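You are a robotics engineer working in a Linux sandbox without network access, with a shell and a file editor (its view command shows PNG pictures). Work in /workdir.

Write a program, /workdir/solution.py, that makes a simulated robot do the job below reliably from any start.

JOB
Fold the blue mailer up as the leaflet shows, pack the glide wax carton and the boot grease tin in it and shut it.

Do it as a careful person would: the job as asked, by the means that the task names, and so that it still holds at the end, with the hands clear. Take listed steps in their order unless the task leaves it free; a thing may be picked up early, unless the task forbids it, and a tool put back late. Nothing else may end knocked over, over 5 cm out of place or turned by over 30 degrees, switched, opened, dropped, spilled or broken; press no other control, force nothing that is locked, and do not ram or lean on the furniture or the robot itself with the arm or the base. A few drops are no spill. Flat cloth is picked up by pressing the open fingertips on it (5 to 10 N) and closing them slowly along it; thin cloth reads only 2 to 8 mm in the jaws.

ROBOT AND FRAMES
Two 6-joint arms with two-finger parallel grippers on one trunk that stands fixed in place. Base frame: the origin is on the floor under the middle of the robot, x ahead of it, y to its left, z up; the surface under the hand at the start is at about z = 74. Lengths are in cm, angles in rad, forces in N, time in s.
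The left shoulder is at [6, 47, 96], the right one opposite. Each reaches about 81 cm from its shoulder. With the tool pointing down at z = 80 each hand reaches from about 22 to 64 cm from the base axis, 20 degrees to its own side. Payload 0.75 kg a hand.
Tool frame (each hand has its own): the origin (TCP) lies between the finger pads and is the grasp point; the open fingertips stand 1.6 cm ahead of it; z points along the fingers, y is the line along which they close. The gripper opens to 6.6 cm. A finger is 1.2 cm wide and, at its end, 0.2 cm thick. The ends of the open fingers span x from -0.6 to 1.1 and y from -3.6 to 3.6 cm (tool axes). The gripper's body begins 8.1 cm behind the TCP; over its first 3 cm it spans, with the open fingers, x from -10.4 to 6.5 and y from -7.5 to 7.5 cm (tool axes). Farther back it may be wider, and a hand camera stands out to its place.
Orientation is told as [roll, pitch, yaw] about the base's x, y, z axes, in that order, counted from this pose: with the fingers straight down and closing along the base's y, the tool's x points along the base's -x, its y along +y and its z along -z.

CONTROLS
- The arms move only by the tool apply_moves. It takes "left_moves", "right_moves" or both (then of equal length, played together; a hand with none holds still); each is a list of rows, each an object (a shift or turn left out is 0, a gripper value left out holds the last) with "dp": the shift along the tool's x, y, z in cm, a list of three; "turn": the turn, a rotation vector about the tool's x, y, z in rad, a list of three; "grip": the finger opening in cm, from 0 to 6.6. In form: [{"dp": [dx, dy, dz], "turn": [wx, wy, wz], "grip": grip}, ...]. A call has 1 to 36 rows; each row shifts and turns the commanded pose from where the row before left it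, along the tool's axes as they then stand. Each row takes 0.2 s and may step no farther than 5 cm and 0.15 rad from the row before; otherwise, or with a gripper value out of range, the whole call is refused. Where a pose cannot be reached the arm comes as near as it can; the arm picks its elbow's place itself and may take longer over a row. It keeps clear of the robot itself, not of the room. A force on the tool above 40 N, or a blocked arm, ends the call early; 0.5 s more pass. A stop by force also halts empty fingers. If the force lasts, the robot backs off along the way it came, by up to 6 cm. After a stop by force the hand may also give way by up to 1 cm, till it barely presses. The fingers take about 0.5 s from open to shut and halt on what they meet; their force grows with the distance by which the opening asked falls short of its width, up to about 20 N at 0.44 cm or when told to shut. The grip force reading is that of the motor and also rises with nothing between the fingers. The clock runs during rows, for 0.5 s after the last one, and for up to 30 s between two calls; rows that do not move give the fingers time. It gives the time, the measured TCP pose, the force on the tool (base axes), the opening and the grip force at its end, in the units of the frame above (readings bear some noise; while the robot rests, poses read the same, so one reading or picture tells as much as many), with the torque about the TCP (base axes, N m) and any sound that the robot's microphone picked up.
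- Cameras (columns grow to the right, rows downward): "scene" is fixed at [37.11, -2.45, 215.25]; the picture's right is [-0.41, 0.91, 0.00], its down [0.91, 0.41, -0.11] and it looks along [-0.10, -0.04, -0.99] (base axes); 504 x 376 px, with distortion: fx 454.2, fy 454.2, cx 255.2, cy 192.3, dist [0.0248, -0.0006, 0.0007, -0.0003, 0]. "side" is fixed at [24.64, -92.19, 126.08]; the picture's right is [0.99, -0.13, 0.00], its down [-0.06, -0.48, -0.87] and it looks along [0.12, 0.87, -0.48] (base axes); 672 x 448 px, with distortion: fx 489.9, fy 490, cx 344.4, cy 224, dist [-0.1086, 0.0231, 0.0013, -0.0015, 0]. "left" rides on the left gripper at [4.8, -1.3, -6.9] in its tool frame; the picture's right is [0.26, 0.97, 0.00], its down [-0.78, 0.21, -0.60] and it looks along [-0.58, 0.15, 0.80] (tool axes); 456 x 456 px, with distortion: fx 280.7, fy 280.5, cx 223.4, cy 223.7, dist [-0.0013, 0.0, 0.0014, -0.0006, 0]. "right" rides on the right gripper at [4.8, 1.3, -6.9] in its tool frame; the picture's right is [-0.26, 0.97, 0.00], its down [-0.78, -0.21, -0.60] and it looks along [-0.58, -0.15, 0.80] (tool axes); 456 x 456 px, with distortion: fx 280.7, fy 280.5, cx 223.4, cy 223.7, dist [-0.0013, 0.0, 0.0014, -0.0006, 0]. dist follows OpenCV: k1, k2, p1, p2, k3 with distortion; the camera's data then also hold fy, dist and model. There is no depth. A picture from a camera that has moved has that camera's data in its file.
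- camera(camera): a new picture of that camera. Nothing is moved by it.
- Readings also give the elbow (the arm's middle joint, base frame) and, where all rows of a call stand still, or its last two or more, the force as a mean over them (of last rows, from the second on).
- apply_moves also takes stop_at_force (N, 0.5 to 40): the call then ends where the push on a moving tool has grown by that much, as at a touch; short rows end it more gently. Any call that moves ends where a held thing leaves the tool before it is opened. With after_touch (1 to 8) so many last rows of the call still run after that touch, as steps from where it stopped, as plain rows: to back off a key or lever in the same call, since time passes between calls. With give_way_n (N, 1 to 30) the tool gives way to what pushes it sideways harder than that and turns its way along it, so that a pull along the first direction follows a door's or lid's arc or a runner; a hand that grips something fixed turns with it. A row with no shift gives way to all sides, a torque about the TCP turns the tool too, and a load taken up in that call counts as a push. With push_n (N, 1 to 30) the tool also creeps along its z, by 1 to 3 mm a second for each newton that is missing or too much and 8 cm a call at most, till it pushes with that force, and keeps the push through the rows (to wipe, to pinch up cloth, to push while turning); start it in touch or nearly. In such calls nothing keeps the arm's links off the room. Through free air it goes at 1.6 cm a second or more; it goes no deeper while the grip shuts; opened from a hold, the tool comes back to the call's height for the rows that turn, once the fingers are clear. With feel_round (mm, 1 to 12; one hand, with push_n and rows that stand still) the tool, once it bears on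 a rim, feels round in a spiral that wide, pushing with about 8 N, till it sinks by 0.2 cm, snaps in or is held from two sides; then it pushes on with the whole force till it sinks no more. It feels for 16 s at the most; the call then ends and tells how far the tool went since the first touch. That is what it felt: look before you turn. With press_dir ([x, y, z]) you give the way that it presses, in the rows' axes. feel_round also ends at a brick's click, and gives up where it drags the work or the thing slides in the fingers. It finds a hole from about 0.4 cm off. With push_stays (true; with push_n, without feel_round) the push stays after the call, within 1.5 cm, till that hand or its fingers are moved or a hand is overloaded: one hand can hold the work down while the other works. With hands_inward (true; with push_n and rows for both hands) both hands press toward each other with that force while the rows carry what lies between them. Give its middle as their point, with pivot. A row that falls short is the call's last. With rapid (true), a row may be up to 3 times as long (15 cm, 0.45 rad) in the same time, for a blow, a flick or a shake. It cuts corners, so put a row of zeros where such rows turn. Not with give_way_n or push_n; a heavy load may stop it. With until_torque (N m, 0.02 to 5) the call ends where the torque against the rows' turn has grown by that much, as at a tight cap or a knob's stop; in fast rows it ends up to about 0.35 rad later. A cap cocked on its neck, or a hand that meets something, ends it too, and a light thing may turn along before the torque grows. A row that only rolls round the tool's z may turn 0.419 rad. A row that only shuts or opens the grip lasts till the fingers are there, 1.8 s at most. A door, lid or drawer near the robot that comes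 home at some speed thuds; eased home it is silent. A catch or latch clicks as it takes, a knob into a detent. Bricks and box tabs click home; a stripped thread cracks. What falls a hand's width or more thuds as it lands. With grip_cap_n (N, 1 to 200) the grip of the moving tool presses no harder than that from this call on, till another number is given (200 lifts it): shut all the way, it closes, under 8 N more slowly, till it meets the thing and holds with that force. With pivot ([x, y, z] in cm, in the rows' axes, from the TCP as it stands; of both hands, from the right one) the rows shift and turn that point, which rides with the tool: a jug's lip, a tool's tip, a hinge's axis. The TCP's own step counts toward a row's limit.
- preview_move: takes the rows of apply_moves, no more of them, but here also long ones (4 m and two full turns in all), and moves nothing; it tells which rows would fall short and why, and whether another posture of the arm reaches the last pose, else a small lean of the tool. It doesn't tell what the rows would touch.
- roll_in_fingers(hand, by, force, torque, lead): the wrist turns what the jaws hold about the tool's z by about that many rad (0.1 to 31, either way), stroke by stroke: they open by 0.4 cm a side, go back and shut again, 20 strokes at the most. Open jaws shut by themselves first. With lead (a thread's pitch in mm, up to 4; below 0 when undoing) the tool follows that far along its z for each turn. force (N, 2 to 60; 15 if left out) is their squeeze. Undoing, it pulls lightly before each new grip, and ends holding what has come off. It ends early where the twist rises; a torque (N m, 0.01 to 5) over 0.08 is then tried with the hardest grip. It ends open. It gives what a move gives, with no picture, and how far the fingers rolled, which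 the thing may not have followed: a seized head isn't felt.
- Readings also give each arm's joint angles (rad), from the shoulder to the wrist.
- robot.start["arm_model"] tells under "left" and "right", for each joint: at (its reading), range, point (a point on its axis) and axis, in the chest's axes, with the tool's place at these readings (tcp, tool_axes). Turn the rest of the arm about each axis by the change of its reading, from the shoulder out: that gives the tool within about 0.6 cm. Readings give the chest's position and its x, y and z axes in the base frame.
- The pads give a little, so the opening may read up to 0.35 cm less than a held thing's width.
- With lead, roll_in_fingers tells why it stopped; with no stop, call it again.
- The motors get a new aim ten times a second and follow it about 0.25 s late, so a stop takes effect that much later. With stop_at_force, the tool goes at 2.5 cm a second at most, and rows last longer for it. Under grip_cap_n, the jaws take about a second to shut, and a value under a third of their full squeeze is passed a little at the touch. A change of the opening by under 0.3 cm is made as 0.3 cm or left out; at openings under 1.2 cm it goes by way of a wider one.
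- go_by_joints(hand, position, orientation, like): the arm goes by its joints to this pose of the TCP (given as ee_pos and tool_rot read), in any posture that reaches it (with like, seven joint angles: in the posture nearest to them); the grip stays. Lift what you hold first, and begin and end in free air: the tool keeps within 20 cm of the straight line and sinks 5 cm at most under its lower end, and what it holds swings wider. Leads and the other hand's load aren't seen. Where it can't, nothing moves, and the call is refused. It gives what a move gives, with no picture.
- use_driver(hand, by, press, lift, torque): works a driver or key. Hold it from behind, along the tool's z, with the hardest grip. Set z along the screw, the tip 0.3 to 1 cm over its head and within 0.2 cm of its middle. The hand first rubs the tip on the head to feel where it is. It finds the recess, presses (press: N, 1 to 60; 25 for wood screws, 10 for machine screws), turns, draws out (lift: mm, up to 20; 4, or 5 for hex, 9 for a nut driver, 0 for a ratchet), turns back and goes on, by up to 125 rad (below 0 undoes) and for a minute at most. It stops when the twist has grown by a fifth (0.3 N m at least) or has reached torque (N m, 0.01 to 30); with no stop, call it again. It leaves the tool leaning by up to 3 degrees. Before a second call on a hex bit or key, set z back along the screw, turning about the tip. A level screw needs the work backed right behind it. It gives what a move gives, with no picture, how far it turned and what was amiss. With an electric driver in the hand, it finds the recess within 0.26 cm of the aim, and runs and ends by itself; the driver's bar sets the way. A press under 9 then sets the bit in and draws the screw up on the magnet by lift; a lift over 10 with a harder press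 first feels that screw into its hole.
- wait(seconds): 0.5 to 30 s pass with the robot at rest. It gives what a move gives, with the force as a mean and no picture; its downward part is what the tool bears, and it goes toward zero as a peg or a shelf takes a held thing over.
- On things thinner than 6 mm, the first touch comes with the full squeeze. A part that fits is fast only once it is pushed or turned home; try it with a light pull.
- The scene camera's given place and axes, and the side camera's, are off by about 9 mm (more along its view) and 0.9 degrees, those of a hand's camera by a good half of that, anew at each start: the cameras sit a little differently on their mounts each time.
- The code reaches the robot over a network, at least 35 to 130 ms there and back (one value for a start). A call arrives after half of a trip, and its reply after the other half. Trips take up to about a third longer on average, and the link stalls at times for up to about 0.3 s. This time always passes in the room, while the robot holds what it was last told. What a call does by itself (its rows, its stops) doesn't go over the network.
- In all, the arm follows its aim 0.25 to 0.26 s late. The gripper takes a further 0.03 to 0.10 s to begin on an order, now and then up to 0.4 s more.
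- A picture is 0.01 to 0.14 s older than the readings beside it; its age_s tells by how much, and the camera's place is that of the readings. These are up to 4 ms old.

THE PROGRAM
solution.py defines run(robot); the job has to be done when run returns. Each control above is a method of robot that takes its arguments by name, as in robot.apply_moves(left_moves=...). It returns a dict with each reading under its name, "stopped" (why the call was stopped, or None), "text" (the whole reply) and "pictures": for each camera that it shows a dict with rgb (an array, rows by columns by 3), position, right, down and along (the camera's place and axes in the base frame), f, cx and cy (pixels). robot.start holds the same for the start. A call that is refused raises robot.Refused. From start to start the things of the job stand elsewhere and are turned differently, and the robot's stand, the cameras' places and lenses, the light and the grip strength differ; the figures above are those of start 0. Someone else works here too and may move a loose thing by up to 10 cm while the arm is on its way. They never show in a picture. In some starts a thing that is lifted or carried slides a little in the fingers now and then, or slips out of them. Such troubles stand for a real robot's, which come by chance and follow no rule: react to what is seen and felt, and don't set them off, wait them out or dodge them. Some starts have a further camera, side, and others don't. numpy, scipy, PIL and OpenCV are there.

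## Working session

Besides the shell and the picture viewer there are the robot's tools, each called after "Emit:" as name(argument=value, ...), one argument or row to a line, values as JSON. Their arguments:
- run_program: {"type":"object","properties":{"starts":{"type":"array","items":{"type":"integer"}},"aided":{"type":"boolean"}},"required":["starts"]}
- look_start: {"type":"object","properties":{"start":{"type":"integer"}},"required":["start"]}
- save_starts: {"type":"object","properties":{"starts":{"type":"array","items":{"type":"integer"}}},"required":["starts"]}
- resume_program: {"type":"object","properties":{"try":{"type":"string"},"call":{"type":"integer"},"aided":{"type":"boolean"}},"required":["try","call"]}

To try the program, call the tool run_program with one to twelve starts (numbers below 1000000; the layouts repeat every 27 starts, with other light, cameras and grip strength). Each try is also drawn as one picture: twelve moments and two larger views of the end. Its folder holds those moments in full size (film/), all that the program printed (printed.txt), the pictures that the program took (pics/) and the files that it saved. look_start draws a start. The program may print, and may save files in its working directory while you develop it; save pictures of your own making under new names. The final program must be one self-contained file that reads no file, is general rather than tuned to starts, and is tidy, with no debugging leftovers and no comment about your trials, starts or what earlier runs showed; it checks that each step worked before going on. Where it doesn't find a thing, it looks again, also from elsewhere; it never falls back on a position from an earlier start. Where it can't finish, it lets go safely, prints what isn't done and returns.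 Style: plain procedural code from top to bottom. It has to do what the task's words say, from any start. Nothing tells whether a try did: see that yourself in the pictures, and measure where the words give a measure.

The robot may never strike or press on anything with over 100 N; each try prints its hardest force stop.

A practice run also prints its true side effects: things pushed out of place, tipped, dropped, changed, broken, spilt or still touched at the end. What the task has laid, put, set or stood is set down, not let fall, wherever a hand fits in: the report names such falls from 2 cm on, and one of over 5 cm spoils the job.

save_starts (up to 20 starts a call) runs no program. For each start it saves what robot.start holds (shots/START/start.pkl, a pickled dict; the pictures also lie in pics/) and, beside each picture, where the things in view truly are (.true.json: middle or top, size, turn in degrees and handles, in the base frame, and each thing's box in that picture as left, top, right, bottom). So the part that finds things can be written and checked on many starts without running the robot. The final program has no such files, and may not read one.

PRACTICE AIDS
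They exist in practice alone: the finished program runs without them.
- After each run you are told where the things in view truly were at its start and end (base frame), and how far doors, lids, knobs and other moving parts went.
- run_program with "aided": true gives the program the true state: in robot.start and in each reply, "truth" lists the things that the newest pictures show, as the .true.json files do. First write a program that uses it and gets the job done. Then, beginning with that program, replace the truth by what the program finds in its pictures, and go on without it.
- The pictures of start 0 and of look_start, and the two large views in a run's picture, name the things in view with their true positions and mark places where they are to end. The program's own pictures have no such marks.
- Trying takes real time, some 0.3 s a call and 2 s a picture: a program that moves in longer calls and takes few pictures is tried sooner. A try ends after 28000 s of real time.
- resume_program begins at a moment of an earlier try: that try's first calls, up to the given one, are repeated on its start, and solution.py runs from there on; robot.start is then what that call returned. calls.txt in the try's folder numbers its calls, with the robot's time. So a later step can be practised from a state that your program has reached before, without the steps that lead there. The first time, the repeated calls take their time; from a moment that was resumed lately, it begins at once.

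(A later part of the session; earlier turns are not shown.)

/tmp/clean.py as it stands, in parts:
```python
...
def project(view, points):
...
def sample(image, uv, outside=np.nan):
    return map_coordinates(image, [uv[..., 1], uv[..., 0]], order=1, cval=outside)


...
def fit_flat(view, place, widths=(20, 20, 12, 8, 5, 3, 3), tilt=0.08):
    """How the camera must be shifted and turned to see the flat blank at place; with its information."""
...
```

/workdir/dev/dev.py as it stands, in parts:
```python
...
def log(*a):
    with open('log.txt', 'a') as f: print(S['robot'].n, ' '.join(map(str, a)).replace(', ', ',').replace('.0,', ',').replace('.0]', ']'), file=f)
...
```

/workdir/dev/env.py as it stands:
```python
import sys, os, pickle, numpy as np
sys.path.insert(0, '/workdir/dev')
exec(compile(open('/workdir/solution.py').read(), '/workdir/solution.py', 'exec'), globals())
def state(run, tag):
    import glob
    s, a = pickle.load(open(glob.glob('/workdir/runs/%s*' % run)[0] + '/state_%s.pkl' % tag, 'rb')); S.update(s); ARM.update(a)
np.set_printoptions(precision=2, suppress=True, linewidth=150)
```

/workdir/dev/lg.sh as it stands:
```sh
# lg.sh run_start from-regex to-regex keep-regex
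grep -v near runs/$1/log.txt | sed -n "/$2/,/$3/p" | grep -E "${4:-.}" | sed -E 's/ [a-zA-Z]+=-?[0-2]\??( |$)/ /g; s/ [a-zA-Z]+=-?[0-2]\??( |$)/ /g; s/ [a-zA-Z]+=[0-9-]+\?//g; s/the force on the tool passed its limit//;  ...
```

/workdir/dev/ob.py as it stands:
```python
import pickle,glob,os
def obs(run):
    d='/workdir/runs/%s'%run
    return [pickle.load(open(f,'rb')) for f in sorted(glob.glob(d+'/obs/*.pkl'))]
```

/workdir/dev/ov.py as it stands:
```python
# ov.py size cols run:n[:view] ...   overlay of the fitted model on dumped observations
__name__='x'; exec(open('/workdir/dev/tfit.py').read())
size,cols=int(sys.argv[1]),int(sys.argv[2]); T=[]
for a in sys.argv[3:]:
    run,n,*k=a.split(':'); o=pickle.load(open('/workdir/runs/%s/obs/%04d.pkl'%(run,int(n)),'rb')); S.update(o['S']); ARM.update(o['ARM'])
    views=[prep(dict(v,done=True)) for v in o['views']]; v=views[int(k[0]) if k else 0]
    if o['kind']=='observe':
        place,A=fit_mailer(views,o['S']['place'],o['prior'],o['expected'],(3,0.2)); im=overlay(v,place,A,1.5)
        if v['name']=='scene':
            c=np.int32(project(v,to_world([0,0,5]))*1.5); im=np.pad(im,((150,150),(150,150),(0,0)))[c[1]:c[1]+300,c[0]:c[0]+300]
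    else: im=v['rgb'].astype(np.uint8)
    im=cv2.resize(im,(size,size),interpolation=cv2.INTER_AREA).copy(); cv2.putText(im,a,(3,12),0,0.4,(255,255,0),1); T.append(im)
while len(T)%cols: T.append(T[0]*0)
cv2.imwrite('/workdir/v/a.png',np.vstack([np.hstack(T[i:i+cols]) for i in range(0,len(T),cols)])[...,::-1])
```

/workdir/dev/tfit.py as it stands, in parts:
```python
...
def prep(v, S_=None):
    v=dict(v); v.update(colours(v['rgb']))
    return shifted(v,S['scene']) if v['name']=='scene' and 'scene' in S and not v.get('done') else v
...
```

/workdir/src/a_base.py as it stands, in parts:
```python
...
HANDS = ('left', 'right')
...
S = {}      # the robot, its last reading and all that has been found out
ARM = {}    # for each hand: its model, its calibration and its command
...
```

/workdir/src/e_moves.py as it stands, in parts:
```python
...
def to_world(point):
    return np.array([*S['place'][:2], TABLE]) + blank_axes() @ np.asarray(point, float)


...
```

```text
truly, at the start (base frame, cm): blue mailer middle [33.9, -4.4, 74.1], turned -108.0 degrees; glide wax carton middle [35.9, 27.5, 74.9], turned 83.0 degrees; blue mailer inside top [34.3, -4.5, 74.3], turned -108.0 degrees; boot grease tin middle [43.9, -29.7, 74.9], turned -32.0 degrees; blue mailer left outer wall middle [37.7, 7.5, 74.1], turned to -0.0 degrees (shut 90.0, open 0.0); blue mailer left front ear middle [29.2, 9.2, 74.1], turned to -0.0 degrees (shut 90.0, open 0.0); blue mailer left wall top middle [38.8, 10.8, 74.1], turned to 0.0 degrees (shut 90.0, open 0.0); blue mailer right back ear middle [38.6, -18.0, 74.1], turned to 0.0 degrees (shut 90.0, open 0.0); blue mailer left inner wall middle [39.9, 14.1, 74.1], turned to 0.0 degrees (shut 90.0, open 0.0); blue mailer right outer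 wall middle [30.1, -16.3, 74.1], turned to -0.0 degrees (shut 90.0, open 0.0); blue mailer right wall top middle [29.0, -19.6, 74.1], turned to 0.0 degrees (shut 90.0, open 0.0); blue mailer right inner wall middle [28.0, -22.9, 74.1], turned to 0.0 degrees (shut 90.0, open 0.0); blue mailer right lid wing middle [47.3, -19.8, 74.1], turned to 0.0 degrees (shut 90.0, open 0.0); blue mailer left back ear middle [45.7, 3.9, 74.1], turned to 0.0 degrees (shut 90.0, open 0.0); blue mailer front wall middle [25.6, -1.7, 74.1], turned to 0.0 degrees (shut 90.0, open 0.0); blue mailer back wall middle [42.3, -7.1, 74.1], turned to -0.0 degrees (shut 90.0, open 0.0)
truly, at the end (base frame, cm): blue mailer middle [36.2, 1.5, 74.1], turned -86.0 degrees; glide wax carton middle [36.2, 4.9, 75.2], turned 3.0 degrees; blue mailer inside top [36.6, 1.5, 74.3], turned -86.0 degrees; boot grease tin middle [36.6, -1.3, 75.2], turned 9.0 degrees; blue mailer left wall top middle [35.6, 10.5, 80.5], turned to 81.8 degrees (shut 90.0, open 0.0); blue mailer left outer wall middle [35.6, 10.8, 77.3], turned to 89.6 degrees (shut 90.0, open 0.0); blue mailer left front ear middle [32.5, 10.3, 77.2], turned to 89.5 degrees (shut 90.0, open 0.0); blue mailer left inner wall middle [35.7, 10.1, 77.4], turned to 97.5 degrees (shut 90.0, open 0.0); blue mailer left back ear middle [38.7, 10.7, 77.1], turned to 89.5 degrees (shut 90.0, open 0.0); blue mailer right wall top middle [36.7, -7.5, 80.5], turned to 82.9 degrees (shut 90.0, open 0.0); blue mailer left lid wing middle [35.8, 9.2, 78.0], turned to 103.2 degrees (shut 90.0, open 0.0); blue mailer right front ear middle [33.6, -7.7, 77.2], turned to 89.5 degrees (shut 90.0, open 0.0); blue mailer right outer wall middle [36.8, -7.8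, 77.3], turned to 89.6 degrees (shut 90.0, open 0.0); blue mailer right inner wall middle [36.7, -7.1, 77.4], turned to 96.4 degrees (shut 90.0, open 0.0); blue mailer right lid wing middle [36.8, -6.1, 78.0], turned to 103.2 degrees (shut 90.0, open 0.0); blue mailer right back ear middle [39.8, -7.3, 77.1], turned to 89.5 degrees (shut 90.0, open 0.0)
truly, parts that move: blue mailer left outer wall turns from 90 (shut) to 0 (open) degrees: -0 at the start, -0.2 to 90.4 on the way, 89.6 at the end; blue mailer left front ear turns from 90 (shut) to 0 (open) degrees: -0 at the start, -13.4 to 143.3 on the way, 89.5 at the end; blue mailer left wall top turns from 90 (shut) to 0 (open) degrees: 0 at the start, 0 to 99.3 on the way, 81.8 at the end; blue mailer right back ear turns from 90 (shut) to 0 (open) degrees: 0 at the start, 0 to 152 on the way, 89.5 at the end; blue mailer left inner wall turns from 90 (shut) to 0 (open) degrees: 0 at the start, -0.2 to 107.3 on the way, 97.5 at the end; blue mailer right outer wall turns from 90 (shut) to 0 (open) degrees: -0 at the start, -0 to 90.4 on the way, 89.6 at the end; blue mailer right wall top turns from 90 (shut) to 0 (open) degrees: 0 at the start, -0.1 to 98.2 on the way, 82.9 at the end; blue mailer right inner wall turns from 90 (shut) to 0 (open) degrees: 0 at the start, 0 to 110 on the way, 96.4 at the end

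start 100: the program ran to its end; ended at 1458 s after 751 calls; force stops 7, the hardest at 56 N; side effects: none; picture: runs/060_start100/film.png
truly, at the start (base frame, cm): blue mailer middle [32.5, 4.2, 74.1], turned -120.0 degrees; glide wax carton middle [40.9, 38.0, 74.9], turned 163.0 degrees; blue mailer inside top [32.8, 4.0, 74.3], turned -120.0 degrees; boot grease tin middle [29.7, -31.4, 74.9], turned -167.0 degrees; blue mailer right back ear middle [34.2, -10.0, 74.1], turned to 0.0 degrees (shut 90.0, open 0.0); blue mailer right outer wall middle [26.2, -6.6, 74.1], turned to -0.0 degrees (shut 90.0, open 0.0); blue mailer back wall middle [40.1, -0.2, 74.1], turned to -0.0 degrees (shut 90.0, open 0.0); blue mailer right wall top middle [24.4, -9.6, 74.1], turned to 0.0 degrees (shut 90.0, open 0.0); blue mailer right lid wing middle [42.3, -13.7, 74.1], turned to 0.0 degrees (shut 90.0, open 0.0); blue mailer left inner wall middle [42.2, 21.0, 74.1], turned to 0.0 degrees (shut 90.0, open 0.0); blue mailer right inner wall middle [22.7, -12.5, 74.1], turned to 0.0 degrees (shut 90.0, open 0.0); blue mailer left wall top middle [40.5, 18.1, 74.1], turned to 0.0 degrees (shut 90.0, open 0.0); blue mailer lid middle [47.5, -4.5, 74.1], turned to -0.0 degrees (shut 90.0, open 0.0); blue mailer left outer wall middle [38.8, 15.0, 74.1], turned to -0.0 degrees (shut 90.0, open 0.0); blue mailer left front ear middle [30.8, 18.5, 74.1], turned to -0.0 degrees (shut 90.0, open 0.0); blue mailer right front ear middle [19.2, -1.3, 74.1], turned to -0.0 degrees (shut 90.0, open 0.0)
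truly, at the end (base frame, cm): blue mailer middle [34.2, 0.9, 74.1], turned -85.0 degrees; glide wax carton middle [34.4, 4.6, 75.2], turned 8.0 degrees; blue mailer inside top [34.6, 0.9, 74.3], turned -85.0 degrees; boot grease tin middle [34.7, -2.0, 75.2], turned -113.0 degrees; blue mailer left wall top middle [33.4, 9.9, 80.5], turned to 83.8 degrees (shut 90.0, open 0.0); blue mailer left outer wall middle [33.4, 10.2, 77.3], turned to 89.6 degrees (shut 90.0, open 0.0); blue mailer left back ear middle [36.5, 10.1, 77.1], turned to 89.5 degrees (shut 90.0, open 0.0); blue mailer right wall top middle [35.0, -8.1, 80.5], turned to 79.1 degrees (shut 90.0, open 0.0); blue mailer left inner wall middle [33.5, 9.5, 77.4], turned to 95.5 degrees (shut 90.0, open 0.0); blue mailer left front ear middle [30.3, 9.6, 77.2], turned to 89.5 degrees (shut 90.0, open 0.0); blue mailer left lid wing middle [33.6, 8.5, 78.0], turned to 103.2 degrees (shut 90.0, open 0.0); blue mailer right outer wall middle [35.0, -8.4, 77.3], turned to 89.7 degrees (shut 90.0, open 0.0); blue mailer right inner wall middle [35.0, -7.7, 77.5], turned to 100.1 degrees (shut 90.0, open 0.0); blue mailer right back ear middle [38.1, -7.8, 77.1], turned to 89.5 degrees (shut 90.0, open 0.0); blue mailer right lid wing middle [35.0, -6.7, 78.0], turned to 103.2 degrees (shut 90.0, open 0.0); blue mailer lid middle [34.2, 0.9, 80.2], turned to 91.3 degrees (shut 90.0, open 0.0)
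truly, parts that move: blue mailer right back ear turns from 90 (shut) to 0 (open) degrees: 0 at the start, 0 to 151.9 on the way, 89.5 at the end; blue mailer right outer wall turns from 90 (shut) to 0 (open) degrees: -0 at the start, -0.1 to 90.3 on the way, 89.7 at the end; blue mailer back wall turns from 90 (shut) to 0 (open) degrees: -0 at the start, -0 to 92.2 on the way, 91.1 at the end; blue mailer right wall top turns from 90 (shut) to 0 (open) degrees: 0 at the start, -0.4 to 80.2 on the way, 79.1 at the end; blue mailer right lid wing turns from 90 (shut) to 0 (open) degrees: 0 at the start, -3.5 to 172 on the way, 103.2 at the end; blue mailer left inner wall turns from 90 (shut) to 0 (open) degrees: 0 at the start, 0 to 98.9 on the way, 95.5 at the end; blue mailer right inner wall turns from 90 (shut) to 0 (open) degrees: 0 at the start, -1.4 to 111 on the way, 100.1 at the end; blue mailer left wall top turns from 90 (shut) to 0 (open) degrees: 0 at the start, 0 to 99.3 on the way, 83.8 at the end

start 105: the program ran to its end; ended at 1376 s after 701 calls; force stops 0; side effects: none; picture: runs/060_start105/film.png
truly, at the start (base frame, cm): blue mailer middle [23.2, 1.2, 74.1], turned -92.0 degrees; glide wax carton middle [41.8, 29.1, 74.9], turned 110.0 degrees; blue mailer inside top [23.6, 1.2, 74.3], turned -92.0 degrees; boot grease tin middle [46.5, -15.4, 74.9], turned 71.0 degrees; blue mailer left back ear middle [32.4, 12.3, 74.1], turned to 0.0 degrees (shut 90.0, open 0.0); blue mailer left lid wing middle [41.1, 11.0, 74.1], turned to 0.0 degrees (shut 90.0, open 0.0); blue mailer right back ear middle [31.4, -10.6, 74.1], turned to 0.0 degrees (shut 90.0, open 0.0); blue mailer left inner wall middle [24.0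, 20.6, 74.1], turned to 0.0 degrees (shut 90.0, open 0.0); blue mailer left wall top middle [23.9, 17.2, 74.1], turned to 0.0 degrees (shut 90.0, open 0.0); blue mailer right lid wing middle [40.2, -10.0, 74.1], turned to 0.0 degrees (shut 90.0, open 0.0); blue mailer left outer wall middle [23.7, 13.7, 74.1], turned to -0.0 degrees (shut 90.0, open 0.0); blue mailer right outer wall middle [22.7, -11.3, 74.1], turned to -0.0 degrees (shut 90.0, open 0.0); blue mailer right wall top middle [22.5, -14.8, 74.1], turned to 0.0 degrees (shut 90.0, open 0.0); blue mailer back wall middle [32.0, 0.8, 74.1], turned to -0.0 degrees (shut 90.0, open 0.0); blue mailer right inner wall middle [22.4, -18.2, 74.1], turned to 0.0 degrees (shut 90.0, open 0.0); blue mailer lid middle [40.6, 0.5, 74.1], turned to -0.0 degrees (shut 90.0, open 0.0)
truly, at the end (base frame, cm): blue mailer middle [34.7, 0.9, 74.1], turned -89.0 degrees; glide wax carton middle [34.7, 4.5, 75.2], turned 2.0 degrees; blue mailer inside top [35.1, 0.9, 74.3], turned -89.0 degrees; boot grease tin middle [35.2, -1.7, 75.2], turned 109.0 degrees; blue mailer left wall top middle [34.5, 10.0, 80.5], turned to 81.3 degrees (shut 90.0, open 0.0); blue mailer right wall top middle [34.9, -8.1, 80.5], turned to 86.5 degrees (shut 90.0, open 0.0); blue mailer left outer wall middle [34.5, 10.3, 77.3], turned to 89.6 degrees (shut 90.0, open 0.0); blue mailer left front ear middle [31.3, 9.9, 77.2], turned to 89.5 degrees (shut 90.0, open 0.0); blue mailer left inner wall middle [34.5, 9.6, 77.5], turned to 98.0 degrees (shut 90.0, open 0.0); blue mailer left back ear middle [37.6, 10.0, 77.1], turned to 89.5 degrees (shut 90.0, open 0.0); blue mailer right outer wall middle [34.9, -8.4, 77.3], turned to 89.6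 degrees (shut 90.0, open 0.0); blue mailer left lid wing middle [34.7, 8.6, 78.0], turned to 103.2 degrees (shut 90.0, open 0.0); blue mailer right front ear middle [31.8, -8.1, 77.2], turned to 89.5 degrees (shut 90.0, open 0.0); blue mailer right inner wall middle [34.9, -7.7, 77.4], turned to 92.8 degrees (shut 90.0, open 0.0); blue mailer right back ear middle [38.0, -8.0, 77.1], turned to 89.5 degrees (shut 90.0, open 0.0); blue mailer right lid wing middle [35.0, -6.7, 78.0], turned to 103.2 degrees (shut 90.0, open 0.0)
truly, parts that move: blue mailer left back ear turns from 90 (shut) to 0 (open) degrees: 0 at the start, 0 to 151.2 on the way, 89.5 at the end; blue mailer left lid wing turns from 90 (shut) to 0 (open) degrees: 0 at the start, 0 to 172 on the way, 103.2 at the end; blue mailer right back ear turns from 90 (shut) to 0 (open) degrees: 0 at the start, 0 to 151.5 on the way, 89.5 at the end; blue mailer left inner wall turns from 90 (shut) to 0 (open) degrees: 0 at the start, 0 to 106.9 on the way, 98 at the end; blue mailer left wall top turns from 90 (shut) to 0 (open) degrees: 0 at the start, -0.1 to 98.7 on the way, 81.3 at the end; blue mailer right lid wing turns from 90 (shut) to 0 (open) degrees: 0 at the start, 0 to 172 on the way, 103.2 at the end; blue mailer left outer wall turns from 90 (shut) to 0 (open) degrees: -0 at the start, -0 to 90.4 on the way, 89.6 at the end; blue mailer right outer wall turns from 90 (shut) to 0 (open) degrees: -0 at the start, -0 to 90.4 on the way, 89.6 at the end

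start 99: the program ran to its end; ended at 245 s after 152 calls; force stops 0; side effects: none; picture: runs/060_start99/film.png
truly, at the start (base frame, cm): blue mailer middle [30.6, 2.2, 74.1], turned -129.0 degrees; glide wax carton middle [27.4, 43.1, 74.9], turned 94.0 degrees; blue mailer inside top [30.9, 2.0, 74.3], turned -129.0 degrees; boot grease tin middle [49.5, -26.9, 74.9], turned 142.0 degrees; blue mailer right back ear middle [30.1, -12.2, 74.1], turned to 0.0 degrees (shut 90.0, open 0.0); blue mailer back wall middle [37.5, -3.3, 74.1], turned to -0.0 degrees (shut 90.0, open 0.0); blue mailer right lid wing middle [37.6, -17.0, 74.1], turned to 0.0 degrees (shut 90.0, open 0.0); blue mailer left inner wall middle [42.8, 17.3, 74.1], turned to 0.0 degrees (shut 90.0, open 0.0); blue mailer lid middle [44.2, -8.7, 74.1], turned to -0.0 degrees (shut 90.0, open 0.0); blue mailer left wall top middle [40.6, 14.7, 74.1], turned to 0.0 degrees (shut 90.0, open 0.0); blue mailer right outer wall middle [22.8, -7.5, 74.1], turned to -0.0 degrees (shut 90.0, open 0.0); blue mailer left outer wall middle [38.4, 11.9, 74.1], turned to -0.0 degrees (shut 90.0, open 0.0); blue mailer left front ear middle [31.0, 16.6, 74.1], turned to -0.0 degrees (shut 90.0, open 0.0); blue mailer right wall top middle [20.6, -10.3, 74.1], turned to 0.0 degrees (shut 90.0, open 0.0); blue mailer right inner wall middle [18.4, -12.9, 74.1], turned to 0.0 degrees (shut 90.0, open 0.0); blue mailer tuck flap middle [50.6, -13.9, 74.1], turned to -0.0 degrees (shut 90.0, open 0.0)
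truly, at the end (base frame, cm): blue mailer middle [30.6, 2.2, 74.1], turned -129.0 degrees; glide wax carton middle [43.5, 44.2, 74.9], turned 27.0 degrees; blue mailer inside top [30.9, 2.0, 74.3], turned -129.0 degrees; boot grease tin middle [49.6, -31.1, 74.9], turned 122.0 degrees; blue mailer left front ear middle [31.0, 16.6, 74.1], turned to -0.0 degrees (shut 90.0, open 0.0); blue mailer right lid wing middle [37.6, -17.0, 74.1], turned to 0.0 degrees (shut 90.0, open 0.0); blue mailer left inner wall middle [42.8, 17.3, 74.1], turned to 0.0 degrees (shut 90.0, open 0.0); blue mailer left wall top middle [40.6, 14.7, 74.1], turned to 0.0 degrees (shut 90.0, open 0.0); blue mailer right back ear middle [30.1, -12.2, 74.1], turned to 0.0 degrees (shut 90.0, open 0.0); blue mailer left outer wall middle [38.4, 11.9, 74.1], turned to -0.0 degrees (shut 90.0, open 0.0); blue mailer right inner wall middle [18.4, -12.9, 74.1], turned to 0.0 degrees (shut 90.0, open 0.0); blue mailer tuck flap middle [50.6, -13.9, 74.1], turned to -0.0 degrees (shut 90.0, open 0.0); blue mailer right wall top middle [20.6, -10.3, 74.1], turned to 0.0 degrees (shut 90.0, open 0.0); blue mailer lid middle [44.2, -8.7, 74.1], turned to -0.0 degrees (shut 90.0, open 0.0); blue mailer front wall middle [23.8, 7.7, 74.1], turned to 0.0 degrees (shut 90.0, open 0.0); blue mailer right outer wall middle [22.8, -7.5, 74.1], turned to -0.0 degrees (shut 90.0, open 0.0)
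truly, parts that move: blue mailer right back ear turns from 90 (shut) to 0 (open) degrees: 0 at the start, 0 to 0 on the way, 0 at the end; blue mailer back wall turns from 90 (shut) to 0 (open) degrees: -0 at the start, -0 to -0 on the way, -0 at the end; blue mailer right lid wing turns from 90 (shut) to 0 (open) degrees: 0 at the start, 0 to 0 on the way, 0 at the end; blue mailer left inner wall turns from 90 (shut) to 0 (open) degrees: 0 at the start, 0 to 0 on the way, 0 at the end; blue mailer lid turns from 90 (shut) to 0 (open) degrees: -0 at the start, -0 to -0 on the way, -0 at the end; blue mailer left wall top turns from 90 (shut) to 0 (open) degrees: 0 at the start, 0 to 0 on the way, 0 at the end; blue mailer right outer wall turns from 90 (shut) to 0 (open) degrees: -0 at the start, -0 to -0 on the way, -0 at the end; blue mailer left outer wall turns from 90 (shut) to 0 (open) degrees: -0 at the start, -0 to -0 on the way, -0 at the end
TROUBLE the mailer does not look as it should
```

```bash
cd /workdir && python3 dev/batch.py 060; tail -12 runs/060_start99/log.txt | cut -c1-170
```

```text
100 pick2 drag4 ease1 top1 wall1 ear2 top1 wall3 roll1 low1 roll1 low1 pick2 twis2 fold2 pres1 pr 23 0 | L=89 T=91
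      267 obs 519/95 d=-1.2,-0.0,-0 
      444 STOP(stopped in row 4 (right hand): the for)
      451 STOP(stopped in row 3 (right hand): the for)
      459 STOP(stopped in row 4 (right hand): the for)
      460 STOP(stopped in row 11 (right hand): the fo)
      469 STOP(stopped in row 4 (right hand): the for)
      478 STOP(stopped in row 4 (right hand): the for)
      486 STOP(stopped in row 4 (right hand): the for)
105 pick2 drag4 ease1 top1 wall1 ear2 top1 wall3 roll1 low1 roll1 low1 pick2 twis2 fold2 pres1 pr 0 0 | L=90 T=87
      263 obs 570/91 d=-1.2,-0.0,0 
56 pick2 drag6 ease1 top1 wall1 ear2 top1 wall3 roll1 low1 roll1 low1 pick2 twis2 fold2 pres1 pr 0 0 | L=88 T=93
      277 obs 535/91 d=-1.2,-0.2,-0 
      683 obs 472/24 d=-0.1,-0.0,-1 !rlw=78/104
71 pick2 drag2 ease2 top1 wall1 ear2 top1 wall3 roll1 low1 roll1 low1 pick2 twis2 fold2 pres1 pr 0 0 | L=90 T=86
      256 obs 534/87 d=-1.2,0.0,0 
77 pick2 drag2 ease1 top1 wall3 ear2 top1 wall3 roll1 low1 roll1 low1 pick2 twis2 fold2 pres1 pr 0 0 | L=88 T=87
      269 STOP(None ["m can: row 19 (row 19: the arm )
      290 obs 543/82 d=-1.1,0.2,-0 
80 pick2 drag2 ease1 top1 wall1 ear2 top2 wall3 roll1 low1 roll1 low1 pick2 twis2 fold2 pres1 pr 0 0 | L=89 T=96
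      246 obs 561/81 d=-1.2,-0.0,-0 
81 pick2 drag4 ease1 top1 wall1 ear2 top1 wall3 roll1 low1 roll1 low1 pick2 twis2 fold2 pres1 pr 0 0 | L=89 T=102
      258 obs 571/97 d=-1.3,0.1,-0 
82 pick3 drag2 ease1 top1 wall1 ear2 top1 wall3 roll1 low1 roll1 low1 pick2 twis2 fold2 pres1 pr 0 0 | L=88 T=90
      254 obs 574/85 d=-1.1,-0.2,0 
85 pick2 drag2 ease1 top1 wall1 ear2 top1 wall0 roll0 low0 roll0 low0 pick0 twis0 fold0 pres0 pr 0 0 |
      232 obs 531/83 d=-1.1,0.1,-0 
      314 TROUBLE the left hand cannot reach [44.5  7.1 84.9]
87 pick2 drag4 ease1 top1 wall1 ear2 top1 wall4 roll1 low1 roll1 low1 pick2 twis2 fold2 pres1 pr 0 0 | L=88 T=93
      273 obs 513/87 d=-1.2,0.1,-0 
89 pick1 drag4 ease1 top1 wall1 ear2 top1 wall3 roll1 low1 roll1 low1 pick2 twis2 fold2 pres1 pr 2 0 | L=88 T=87
      230 obs 519/92 d=-1.2,0.1,0 
      538 STOP(stopped in row 1 (right hand): the for)
99 pick2 drag0 ease0 top0 wall0 ear0 top0 wall0 roll0 low0 roll0 low0 pick0 twis0 fold0 pres0 pr 0 0 |
      134 obs 252/144 d=0.1,-0.1,-0 
      138 obs 254/137 d=-0.0,-0.1,-0 
      142 obs 249/127 d=0.1,-0.1,-0 
      142 TROUBLE the mailer does not look as it should
85 down [-16.1,41.98,0.53] e [0.1,0.1,0.2] F [-3,0,8] 4.39 M[30.6,2.2],-39  
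93 find l [42.5,45] 14 [43.5,44.2,74.9]
98 find r [48.5,-26.8] 15 [49.5,-26.9,74.9]
102 find r [48.5,-26.8] 15 [49.5,-26.9,74.9]
106 see r [49.2,-26.8] 13 [49.5,-26.9,74.9]
117 picked [32.94,-10.83,0.58] e [-0.1,-0,-0] F [10,6,-1] 5.06 M[30.6,2.2],-39  
121 down [35.71,-13.91,0.56] e [0.2,0,0.2] F [-1,-1,9] 5.06 M[30.6,2.2],-39  
129 find r [48.8,-30.8] 13 [49.6,-31.1,74.9]
134 obs r M30.2,2.2,-39 ag=252/144 d=0.1,-0.1,-0.1  | 
138 obs r M30.1,2.2,-39 ag=254/137 d=-0,-0.1,-0.1  | 
142 obs r M30.3,2.2,-39 ag=249/127 d=0.1,-0.1,-0.2  | 
142 TROUBLE the mailer does not look as it should
```

```bash
cd /workdir && W=175 dev/lg.sh 060_start85 "== raise_walls" TROUBLE | tail -32
```

```text
171 ease [8.15,-13.95,0.25] e [-0.7,0.7,0.2] F [6,-2,-6] 6.61 M[29.3,-3.6],13  
172 up [8.1,-12.89,3.37] e [0.1,-0.1,0.4] F [4,-11,-1] 6.61 M[29.2,-3.6],13 rbe=37 
180 obs r M28.6,-3.6,13 ag=444/23 d=0.1,-0,-0.0  | rbe=17
186 under [8.58,-12.89,0.59] e [0.1,-0.1,0.1] F [-7,-5,5] 3.0 M[29.2,-3.6],13 rbe=18 
187 top [8.68,-5.62,2.31] e [0.2,-0.3,0.1] F [-8,-7,5] 3.0 M[29.2,-3.6],13 rbe=150 
195 obs r M28.6,-3.5,13 ag=457/33 d=0.1,0,-0.1  | rbe=90
197 SAVED ear t 335
208 obs r M28.6,-3.8,13 ag=467/34 d=0,-0,-0.1  | rbe=90
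214 wall t51 [5.56,-9.25,3.3] e [-0.1,-0.3,-0.3] F [1,2,1] 0.19 M[29.1,-3.9],12 B=63 rbe=89 
216 down t19 [7.26,-9.07,2.74] e [-0.3,-0.1,-0.3] F [-6,-8,0] 0.19 M[29.2,-3.9],12 B=31 rbe=90 
223 obs l M28.5,-3.8,13 ag=479/68 d=-0.1,0.1,-0.5  | B=28 rbe=90
228 rocked t-15 [9.26,-8.86,5.01] e [0,0.1,0.1] F [-11,-11,2] 0.19 M[30.5,0.2],0,t37 B=28 rbe=88 
232 obs l M28.7,0.3,-0 ag=531/83 d=-1.1,0.1,-0.4  | B=29 rbe=88 R=38 heel=-3 lift=4
239 pinched t35 [-6.52,5.59,12.88] e [0.3,-0,0.2] F [1,-10,-1] 0.3 M[30.3,0.2],0,t37 B=28 F=11 L=3 rbe=86 
244 half t13 [-5.75,5.7,6.67] e [0.5,-0.1,0.3] F [-1,6,4] 0.27 M[28.3,0.2],-1,t13 B=28 F=58 rbe=86 
245 down t0 [-5.94,5.56,4.35] e [-0.1,-0.4,0.7] F [-6,9,12] 0.23 M[29.7,0.3],1 B=28 F=87 rbe=86 
246 over t-54 [-2.65,5.51,2.82] e [0,-0.6,0.9] F [-10,11,14] 0.23 M[29.8,0.3],1 B=24 F=140 lfe=-6 rbe=86 rfe=-6 
248 back t3 [-6,5.48,4.39] e [-0.1,-0.2,0.4] F [2,-10,0] 0.19 M[29.8,0.3],1 B=22 F=86 rbe=86 
250 slid t4 [-6.3,5.36,4.27] e [0,-0.7,0.7] F [2,-6,13] 0.19 M[34.5,0.1],-7 B=24 F=87 rbe=86 
254 obs r M33.8,0,-7 ag=578/66 d=0,-0.1,0.1  | F=88 B=23 rbe=87
254 SAVED raise_walls t 444
254 == fold_ears
261 ear [-2.4,-6.22,3.43] e [0.3,-0.3,0] F [-6,-8,2] 0.0 M[34.8,0.2],-6 B=24 F=86 rbe=86 rfe=142 
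269 obs r M34.1,0.3,-6 ag=620/63 d=0,0,-0.1  | F=87 B=23 rfe=85 rbe=87
284 obs l M34.1,0.4,-6 ag=497/78 d=-0.1,0.1,-0.3  | F=86 B=24 rfe=85 rbe=87
290 ear [-2.29,5.9,3.71] e [0.5,-0.1,0.2] F [-5,8,4] 0.0 M[35.2,-0.3],-9 B=24 F=87 lfe=148 rbe=86 rfe=85 
298 obs l M34.5,-0.2,-9 ag=602/85 d=-0,0.1,-0.2  | F=86 B=24 lfe=88 rfe=85 rbe=87
304 under [8.98,12.85,0.37] e [0.3,0.2,0] F [-5,5,4] 3.0 M[35.2,-0.3],-9 B=24 F=86 lfe=88 rbe=86 rfe=85 
305 top [7.83,5.65,3.32] e [0.4,0.3,0.1] F [-8,10,3] 3.0 M[35.3,-0.4],-10 B=25 F=86 lbe=151 lfe=88 rbe=86 rfe=85 
313 obs l M34.6,-0.4,-9 ag=641/78 d=-0,-0,0.0  | F=86 B=24 lfe=88 lbe=86 rfe=86 rbe=87
313 SAVED lbe t 587
314 TROUBLE the left hand cannot reach [44.5  7.1 84.9]
```

```bash
cd /workdir && W=190 dev/lg.sh 060_start100 "== lock_sides" "SAVED right" | sed -E 's/ (l[a-z]{2}|B|rbe|rfe)=[0-9]+//g' | head -50; python3 dev/ov.py 400 3 060_start99:134:0 060_start99:134:1 060_start99:142:0
```

```text
395 == lock_sides
399 obs r M34.9,-0.8,-6 ag=688/20 d=0.1,0,-0.1  | F=86
400 rolled [2.58,9.56,3.91] e [0.2,0.1,0.2] F [5,-9,-0] 0.18 M[35.1,-0.7],-6,t7 F=85 
403 under [-3.52,-19.47,0.81] e [-0,0.4,-0] F [-4,-3,5] 5.44 M[35.1,-0.7],-5,t7 F=85 
406 pinched [-3.64,-17.86,5.87] e [-0.1,0.4,-0] F [2,2,4] 0.18 M[35.1,-0.8],-5,t2 F=85 riw=3 row=27 rwt=3 
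407 up [-3.65,-9.63,10.55] e [-0.2,0.1,-0.2] F [-5,-10,0] 0.18 M[35.2,-0.8],-5,t1 row=89 
417 obs r M35.4,-0.7,-5 ag=587/92 d=-0,0.1,0.3 !rbe=84/90 | F=85 row=41
424 upright [-1.68,-10.68,9.83] e [0.2,-0.2,-0.2] F [-5,-6,4] 6.55 M[35.3,-0.8],-5 riw=4 rlw=-4 row=82 rwt=5 
425 face [-1.46,-5.74,6.18] e [0.7,-0.2,0.3] F [-4,-8,4] 6.55 M[35.3,-0.8],-5 riw=39 row=90 rwt=66 
426 swung [-1.43,-5.45,6.23] e [0.7,0.1,0.4] F [-2,-6,5] 6.59 M[35.3,-0.8],-5 F=85 riw=38 row=90 rwt=68 
427 nudged [-2.21,-5.5,5.87] e [0,0.1,0.2] F [-8,-9,4] 3.81 M[35.2,-0.8],-5 F=91 riw=42 row=90 rwt=71 
428 nudged [-2.18,-5.4,5.53] e [0.1,0.4,0.5] F [-2,2,8] 3.81 M[35.2,-0.8],-5 F=91 riw=47 row=90 rwt=71 
430 face [-1.95,-5.85,5.41] e [0.3,-0,0.3] F [-6,-5,4] 6.55 M[35.3,-0.9],-5 F=85 riw=40 row=87 rwt=78 
432 close [-0.82,-9.79,1.33] e [0.4,-0.4,-0] F [7,6,-3] 3.37 M[35.3,-0.9],-4 F=85 riw=77 row=88 rwt=77 
436 low [-1.34,-9.58,1.07] e [0.4,-0.5,-0.1] F [-6,-12,2] 3.4 M[35,-0.6],-6 F=85 riw=80 row=88 rwt=77 
437 in [-1.73,-9.02,1.17] e [0.1,0.1,-0] F [7,12,-1] 0.93 M[34.9,-0.2],-8,t1 F=85 riw=111 row=90 rwt=69 
441 cap11 [-1.13,-8.65,1.36] e [0.1,0.2,0.2] F [1,0,-0] 0.85 M[35.2,-0.3],-7 F=85 riw=111 row=90 rwt=69 
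442 press16 [-1.33,-8.85,1.28] e [0.7,1.3,1.5] F [8,14,3] 0.85 M[34.9,-0.5],-7 F=85 riw=111 row=90 rwt=69 
443 press23 [-1.47,-9.09,0.62] e [0.9,1.5,1.5] F [5,8,14] 0.93 M[34.8,-0.6],-7 F=85 riw=110 row=90 rwt=70 
444   STOP stopped in row 4 (right hand):  at 46 N 
444 press30 [-1.59,-9.07,0.49] e [0,0,-0] F [-2,-4,1] 0.93 M[34.8,-0.6],-6 F=85 riw=110 row=90 rwt=70 stopped in row 4 (right hand):  at 46 N 
448 cap8 [-1.25,-8.81,1.47] e [-0,0,-0.1] F [2,2,-8] 0.89 M[35.1,-0.5],-6,t2 F=85 riw=111 row=90 rwt=69 
449 press16 [-1.45,-9.32,0.67] e [0.5,0.8,0.7] F [6,10,6] 0.89 M[34.8,-0.9],-6 F=85 riw=110 row=90 rwt=70 
450 press23 [-1.45,-9.33,0.5] e [0.9,1.3,2] F [-0,2,35] 0.89 M[34.8,-0.9],-6 F=85 riw=110 row=90 rwt=71 
451   STOP stopped in row 3 (right hand):  at 48 N 
451 press30 [-1.51,-9.36,0.49] e [0,0,0] F [-1,-3,0] 0.93 M[34.8,-0.9],-6 F=85 riw=110 row=90 rwt=70 stopped in row 3 (right hand):  at 48 N 
455 cap15 [-1.03,-8.9,1.79] e [0.2,-0.1,-0] F [-0,-1,-0] 0.85 M[35,-0.5],-6,t1 F=85 riw=110 row=90 rwt=70 
456 press16 [-1.27,-9.16,1.58] e [0.7,1,1.3] F [8,10,6] 0.85 M[34.8,-0.8],-6 F=85 riw=110 row=90 rwt=70 
457 press23 [-1.26,-9.12,1.31] e [1.1,1.5,1.9] F [4,4,24] 0.89 M[34.8,-0.8],-6 F=85 riw=108 row=90 rwt=72 
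458 press30 [-1.36,-9.24,0.57] e [1.3,1.8,2.1] F [7,8,22] 0.89 M[34.8,-0.8],-6 F=85 riw=105 row=90 rwt=75 
459   STOP stopped in row 4 (right hand):  at 56 N 
459 press37 [-1.35,-9.25,0.5] e [0,-0,-0] F [0,-1,1] 0.89 M[34.8,-0.8],-6 F=85 riw=104 row=90 rwt=76 stopped in row 4 (right hand):  at 56 N 
460   STOP stopped in row 11 (right hand):  at 52 N 
460 press44 [-1.27,-9.14,0.54] e [0,0,-0] F [-0,-1,-0] 0.93 M[34.8,-0.8],-6 F=85 riw=104 row=90 rwt=76 stopped in row 11 (right hand):  at 52 N 
465 cap20 [-1.27,-8.77,2.14] e [0.1,0,-0.1] F [1,1,0] 0.85 M[34.9,-0.4],-7,t1 F=85 riw=105 row=90 rwt=75 
466 press16 [-1.31,-9.1,1.8] e [0.7,1,1.2] F [6,10,9] 0.89 M[34.7,-0.7],-7 F=85 riw=105 row=90 rwt=75 
467 press23 [-1.33,-9.13,1.45] e [1,1.5,1.9] F [3,6,23] 0.89 M[34.7,-0.7],-7 F=85 riw=104 row=90 rwt=76 
468 press30 [-1.37,-9.14,0.7] e [1.3,1.9,2.1] F [6,9,20] 0.89 M[34.7,-0.7],-7 F=85 riw=102 row=90 rwt=78 
469   STOP stopped in row 4 (right hand):  at 52 N 
469 press37 [-1.48,-9.14,0.49] e [-0,-0,0] F [-0,-2,-0] 0.93 M[34.7,-0.7],-7 F=85 riw=101 row=90 rwt=79 stopped in row 4 (right hand):  at 52 N 
474 cap12 [-1.32,-8.82,2.03] e [0.1,-0,-0.1] F [5,6,-1] 0.89 M[34.8,-0.4],-7,t1 F=85 riw=103 row=90 rwt=77 
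475 press16 [-1.35,-9.04,1.72] e [0.6,1.1,1.2] F [5,8,12] 0.89 M[34.6,-0.6],-7 F=85 riw=103 row=90 rwt=78 
476 press23 [-1.47,-9.03,1.05] e [0.9,1.6,1.5] F [4,10,17] 0.93 M[34.6,-0.6],-7 F=85 riw=102 row=90 rwt=78 
477 press30 [-1.55,-9.19,0.55] e [1.1,1.9,2.4] F [3,8,32] 0.93 M[34.5,-0.8],-7 F=85 riw=101 row=90 rwt=79 
478   STOP stopped in row 4 (right hand):  at 52 N 
478 press37 [-1.57,-9.18,0.51] e [-0,-0,0] F [-0,-1,1] 0.93 M[34.5,-0.8],-7 F=85 riw=101 row=90 rwt=79 stopped in row 4 (right hand):  at 52 N 
482 cap16 [-1.12,-8.96,2.12] e [0.1,-0.1,-0.1] F [1,-1,-1] 0.85 M[34.8,-0.6],-7,t1 F=85 riw=103 row=90 rwt=77 
483 press16 [-1.26,-9.3,1.87] e [0.7,0.8,1.3] F [6,8,6] 0.89 M[34.5,-0.8],-6 F=85 riw=104 row=90 rwt=77 
484 press23 [-1.3,-9.26,1.55] e [1,1.3,1.9] F [5,6,21] 0.89 M[34.5,-0.8],-6 F=85 riw=103 row=90 rwt=78 
485 press30 [-1.36,-9.29,1.01] e [1.3,1.8,2.3] F [6,6,24] 0.93 M[34.5,-0.8],-6 F=85 riw=101 row=90 rwt=79 
```

View /workdir/v/a.png

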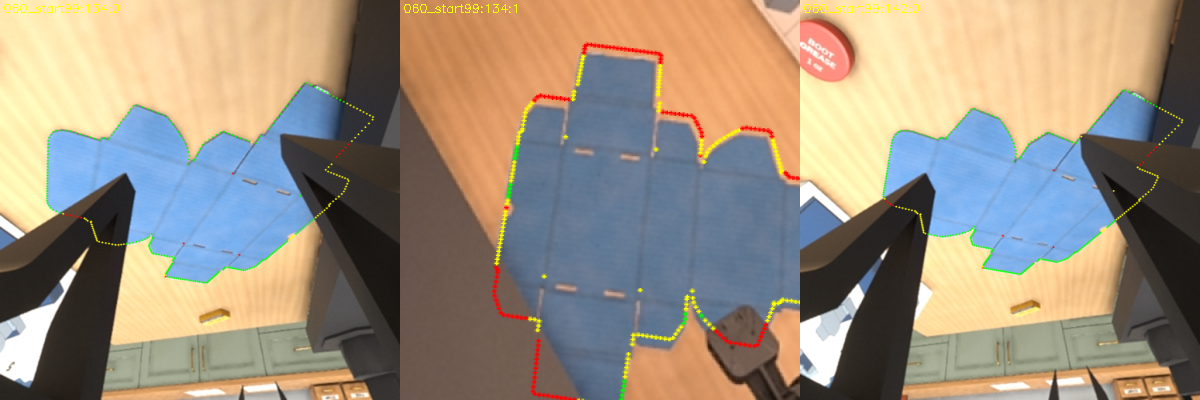

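```bash
cd /workdir && grep -h " scene " runs/060_*/log.txt; cat dev/ov.py; head -6 runs/060_start99/log.txt | cut -c1-200
```

```text
54 scene [0.47,-0.177,0.613,0.001,0.003,-0.015] 315
53 scene [0.457,0.687,1.088,-0.021,0.008,-0.003] 271
54 scene [0.253,-0.273,0.226,-0.001,0.002,0.018] 345
54 scene [-1.477,-0.075,3.046,0.003,0.01,-0.024] 368
53 scene [-0.815,-0.374,1.861,0.002,0.008,0.01] 282
54 scene [-0.302,-0.108,2.001,-0.018,0.004,-0.004] 367
53 scene [-1.147,-0.355,3.344,0.008,0.002,-0.002] 311
53 scene [-0.034,0.408,1.499,0.009,0.001,-0.014] 294
53 scene [0.063,-0.3,0.729,-0.002,-0.005,0.014] 284
53 scene [1.009,0.803,0.899,-0.001,0.004,-0.005] 275
54 scene [0.337,-0.575,1.84,-0.003,0.002,-0.003] 329
55 scene [0,0,0,0,0,0] 0
# ov.py size cols run:n[:view] ...   overlay of the fitted model on dumped observations
__name__='x'; exec(open('/workdir/dev/tfit.py').read())
size,cols=int(sys.argv[1]),int(sys.argv[2]); T=[]
for a in sys.argv[3:]:
    run,n,*k=a.split(':'); o=pickle.load(open('/workdir/runs/%s/obs/%04d.pkl'%(run,int(n)),'rb')); S.update(o['S']); ARM.update(o['ARM'])
    views=[prep(dict(v,done=True)) for v in o['views']]; v=views[int(k[0]) if k else 0]
    if o['kind']=='observe':
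        place,A=fit_mailer(views,o['S']['place'],o['prior'],o['expected'],(3,0.2)); im=overlay(v,place,A,1.5)
        if v['name']=='scene':
            c=np.int32(project(v,to_world([0,0,5]))*1.5); im=np.pad(im,((150,150),(150,150),(0,0)))[c[1]:c[1]+300,c[0]:c[0]+300]
    else: im=v['rgb'].astype(np.uint8)
    im=cv2.resize(im,(size,size),interpolation=cv2.INTER_AREA).copy(); cv2.putText(im,a,(3,12),0,0.4,(255,255,0),1); T.append(im)
while len(T)%cols: T.append(T[0]*0)
cv2.imwrite('/workdir/v/a.png',np.vstack([np.hstack(T[i:i+cols]) for i in range(0,len(T),cols)])[...,::-1])
0 == get_ready
51 errors [3,2,1,1,2,1,2,1,2,1,1,2,1,2,2,4,2,2,3,2,2,2,42,2]
51 cal [29,3,-0.73] 22 22 [30.151,2.297,-0.68]
55 gauge [-0.449,0.097,-0.003]
55 scene [0,0,0,0,0,0] 0
55 SAVED get_ready t 97
```

```bash
cd /workdir && cat > dev/scal.py <<'EOF'
__name__='x'; exec(open('/workdir/dev/tfit.py').read())
import glob
for run in sys.argv[1:]:
    o=[o for o in obs(run) if o['kind']=='surveyed'][0]; S.update(o['S']); ARM.update(o['ARM'])
    v=prep(dict(o['views'][0],done=True))
    P=np.array([to_world([u,w,0.3]) for u in range(-4,20,2) for w in range(-6,7,2)]); Q=np.array([to_world([u,w,0]) for u in (14,16,18) for w in (-17,17)])
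    x,_,e,c=fit_flat(v,S['place'],tilt=0.016)
    print(run,'card blue %.2f bright %.2f'%(np.median(sample(v['blue'],project(v,P))),np.median(sample(v['bright'],project(v,P)))),'wood %.2f %.2f'%(np.median(sample(v['blue'],project(v,Q))),np.median(sample(v['bright'],project(v,Q)))),c,round(e,2))
EOF
python3 dev/scal.py $(ls runs | grep -E '^06|059_start[67]')
```

```text
059_start60 card blue 0.65 bright 5.03 wood -0.37 5.34 288 0.28
059_start63 card blue 0.73 bright 4.99 wood -0.44 5.20 247 0.3
059_start68 card blue 0.72 bright 4.94 wood -0.41 5.22 389 0.23
059_start69 card blue 0.73 bright 5.00 wood -0.45 5.23 285 0.33
059_start71 card blue 0.70 bright 4.91 wood -0.41 5.19 368 0.32
059_start74 card blue 0.75 bright 4.97 wood -0.47 5.09 331 0.27
059_start75 card blue 0.71 bright 4.91 wood -0.40 5.21 290 0.29
059_start76 card blue 0.62 bright 5.13 wood -0.41 5.39 359 0.25
059_start77 card blue 0.69 bright 5.06 wood -0.22 4.96 283 0.3
059_start79 card blue 0.71 bright 4.99 wood -0.44 5.23 277 0.31
060_start100 card blue 0.70 bright 4.91 wood -0.42 5.20 315 0.24
060_start105 card blue 0.72 bright 4.89 wood -0.41 5.16 271 0.34
060_start56 card blue 0.72 bright 4.99 wood -0.43 5.23 345 0.28
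060_start71 card blue 0.70 bright 4.91 wood -0.41 5.19 368 0.32
060_start77 card blue 0.69 bright 5.07 wood -0.22 4.96 282 0.3
060_start80 card blue 0.70 bright 4.95 wood -0.41 5.24 367 0.22
060_start81 card blue 0.69 bright 4.88 wood -0.44 5.14 311 0.22
060_start82 card blue 0.70 bright 4.93 wood -0.40 5.24 294 0.29
060_start85 card blue 0.70 bright 4.91 wood -0.41 5.19 284 0.29
060_start87 card blue 0.71 bright 4.87 wood -0.40 5.20 275 0.25
060_start89 card blue 0.69 bright 4.88 wood -0.41 5.11 329 0.26
060_start99 card blue 0.24 bright 4.85 wood -0.84 5.13 0 9.0
```

```bash
cd /workdir && cat > dev/wb.py <<'EOF'
__name__='x'; exec(open('/workdir/dev/tfit.py').read())
import glob
T=[]
for run in sys.argv[1:]:
    O=obs(run); o=[o for o in O if o['kind']=='surveyed'][0]; S.update(o['S']); ARM.update(o['ARM'])
    out=run
    vs=[o['views'][0]]+[[o for o in O if o['kind']=='find' and o['h']==h][0]['views'][0] for h in HANDS if any(o['kind']=='find' and o['h']==h for o in O)]
    for v in vs:
        r,g,b=np.log(cv2.GaussianBlur(v['rgb'].astype(np.float32),(0,0),0.6)+6).transpose(2,0,1); blue=b-r; green=g-(r+b)/2; br=(r+g+b)/3
        P=np.array([to_world([u,w,0.3]) for u in range(-4,20,2) for w in range(-6,7,2)]); Q=np.array([[x,y,74] for x in range(30,55,3) for y in (-44,-40,-36,36,40,44)])
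        f=lambda P:[round(float(np.nanmedian(sample(k,project(v,P)))),2) for k in (blue,green,br)]
        out+=' | %s w%s c%s'%(v['name'][0],f(Q),f(P))
    print(out.replace(', ',','))
    if '99' in run: cv2.imwrite('/workdir/v/a.png',vs[0]['rgb'][...,::-1])
EOF
python3 dev/wb.py $(ls runs | grep -E '^06|^058') 2>/dev/null
```

```text
058_start30 | s w[-0.44,0.05,5.1] c[0.7,0.03,4.81] | l w[-0.48,0.06,5.23] c[nan,nan,nan] | r w[-0.41,0.06,5.2] c[0.81,0.02,4.71]
058_start32 | s w[-0.46,0.05,5.1] c[0.65,0.04,5.0] | l w[-0.47,0.08,5.19] c[0.69,0.05,5.01] | r w[-0.51,0.08,5.15] c[0.63,0.05,4.92]
058_start33 | s w[-0.62,0.06,4.85] c[0.52,0.04,4.77] | l w[-0.56,0.1,5.13] c[nan,nan,nan] | r w[-0.6,0.07,5.0] c[0.61,0.04,4.76]
058_start34 | s w[-0.4,0.07,5.17] c[0.7,0.06,5.08] | l w[-0.46,0.09,5.3] c[nan,nan,nan] | r w[-0.46,0.08,5.28] c[0.67,0.05,5.04]
058_start36 | s w[-0.47,0.06,5.02] c[0.72,0.03,4.85] | l w[-0.45,0.07,4.92] c[nan,nan,nan] | r w[-0.42,0.05,5.29] c[0.73,0.03,4.99]
058_start37 | s w[-0.5,0.05,5.06] c[0.63,0.04,4.92] | l w[-0.46,0.06,5.12] c[nan,nan,nan] | r w[-0.44,0.05,5.19] c[0.73,0.03,4.95]
058_start38 | s w[-0.31,0.05,5.16] c[0.8,0.05,4.99] | l w[-0.46,0.07,5.13] c[nan,nan,nan] | r w[-0.41,0.05,5.18] c[0.74,0.03,4.96]
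058_start39 | s w[-0.39,0.06,4.96] c[0.77,0.05,4.88] | l w[-0.42,0.06,5.03] c[nan,nan,nan] | r w[-0.36,0.07,5.14] c[0.81,0.06,4.85]
058_start40 | s w[-0.35,0.06,5.11] c[0.76,0.06,5.01] | l w[-0.37,0.08,5.23] c[0.79,0.06,5.01] | r w[-0.43,0.06,5.26] c[0.72,0.05,5.01]
058_start43 | s w[-0.33,0.05,5.14] c[0.77,0.04,5.08] | l w[-0.43,0.07,5.14] c[nan,nan,nan] | r w[-0.48,0.04,5.17] c[0.72,0.02,4.95]
058_start45 | s w[-0.34,0.03,4.78] c[0.73,0.02,4.81] | l w[-0.58,0.05,5.19] c[nan,nan,nan] | r w[-0.52,0.06,4.96] c[0.68,0.03,4.68]
058_start51 | s w[-0.38,0.06,5.08] c[0.77,0.04,4.93] | l w[-0.4,0.07,5.01] c[0.8,0.05,4.84] | r w[-0.5,0.06,5.01] c[0.66,0.02,4.83]
060_start100 | s w[-0.52,0.06,5.12] c[0.62,0.04,4.91] | l w[-0.51,0.06,5.09] c[0.68,0.03,5.0] | r w[-0.52,0.06,5.11] c[0.65,0.03,4.89]
060_start105 | s w[-0.53,0.06,5.05] c[0.62,0.03,4.89] | l w[-0.55,0.06,5.12] c[0.65,0.04,4.92] | r w[-0.5,0.06,5.13] c[0.66,0.02,4.88]
060_start56 | s w[-0.43,0.07,5.13] c[0.71,0.06,4.99] | l w[-0.42,0.09,5.36] c[0.73,0.06,5.11] | r w[-0.44,0.09,5.25] c[nan,nan,nan]
060_start71 | s w[-0.37,0.01,4.53] c[0.6,0.03,4.91] | l w[-0.59,0.07,5.14] c[nan,nan,nan] | r w[-0.53,0.06,5.21] c[0.62,0.03,4.93]
060_start77 | s w[-0.3,0.06,5.1] c[0.78,0.05,5.07] | l w[-0.33,0.08,5.23] c[nan,nan,nan] | r w[-0.42,0.06,5.27] c[0.72,0.04,5.01]
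060_start80 | s w[-0.4,0.07,5.13] c[0.72,0.06,4.95] | l w[-0.52,0.07,5.16] c[nan,nan,nan] | r w[-0.47,0.08,5.28] c[0.66,0.06,5.02]
060_start81 | s w[-0.28,0.05,4.78] c[0.73,0.05,4.88] | l w[-0.52,0.08,5.11] c[nan,nan,nan] | r w[-0.4,0.08,5.35] c[0.74,0.06,5.06]
060_start82 | s w[-0.43,0.05,5.11] c[0.7,0.05,4.93] | l w[-0.31,0.07,5.18] c[0.85,0.05,4.97] | r w[-0.37,0.07,5.28] c[nan,nan,nan]
060_start85 | s w[-0.47,0.06,5.02] c[0.63,0.05,4.91] | l w[-0.6,0.06,5.22] c[0.64,0.04,5.03] | r w[-0.56,0.06,5.1] c[0.6,0.03,4.84]
060_start87 | s w[-0.45,0.06,4.97] c[0.66,0.04,4.87] | l w[-0.57,0.06,5.04] c[nan,nan,nan] | r w[-0.46,0.06,5.12] c[0.71,0.04,4.82]
060_start89 | s w[-0.4,0.05,5.0] c[0.73,0.04,4.88] | l w[-0.46,0.05,5.15] c[nan,nan,nan] | r w[-0.43,0.05,5.24] c[0.71,0.03,5.04]
060_start99 | s w[-0.78,0.02,5.06] c[0.36,-0.0,4.85] | l w[-0.52,0.05,5.09] c[nan,nan,nan] | r w[-0.35,0.12,5.43] c[0.61,0.02,5.15]
```

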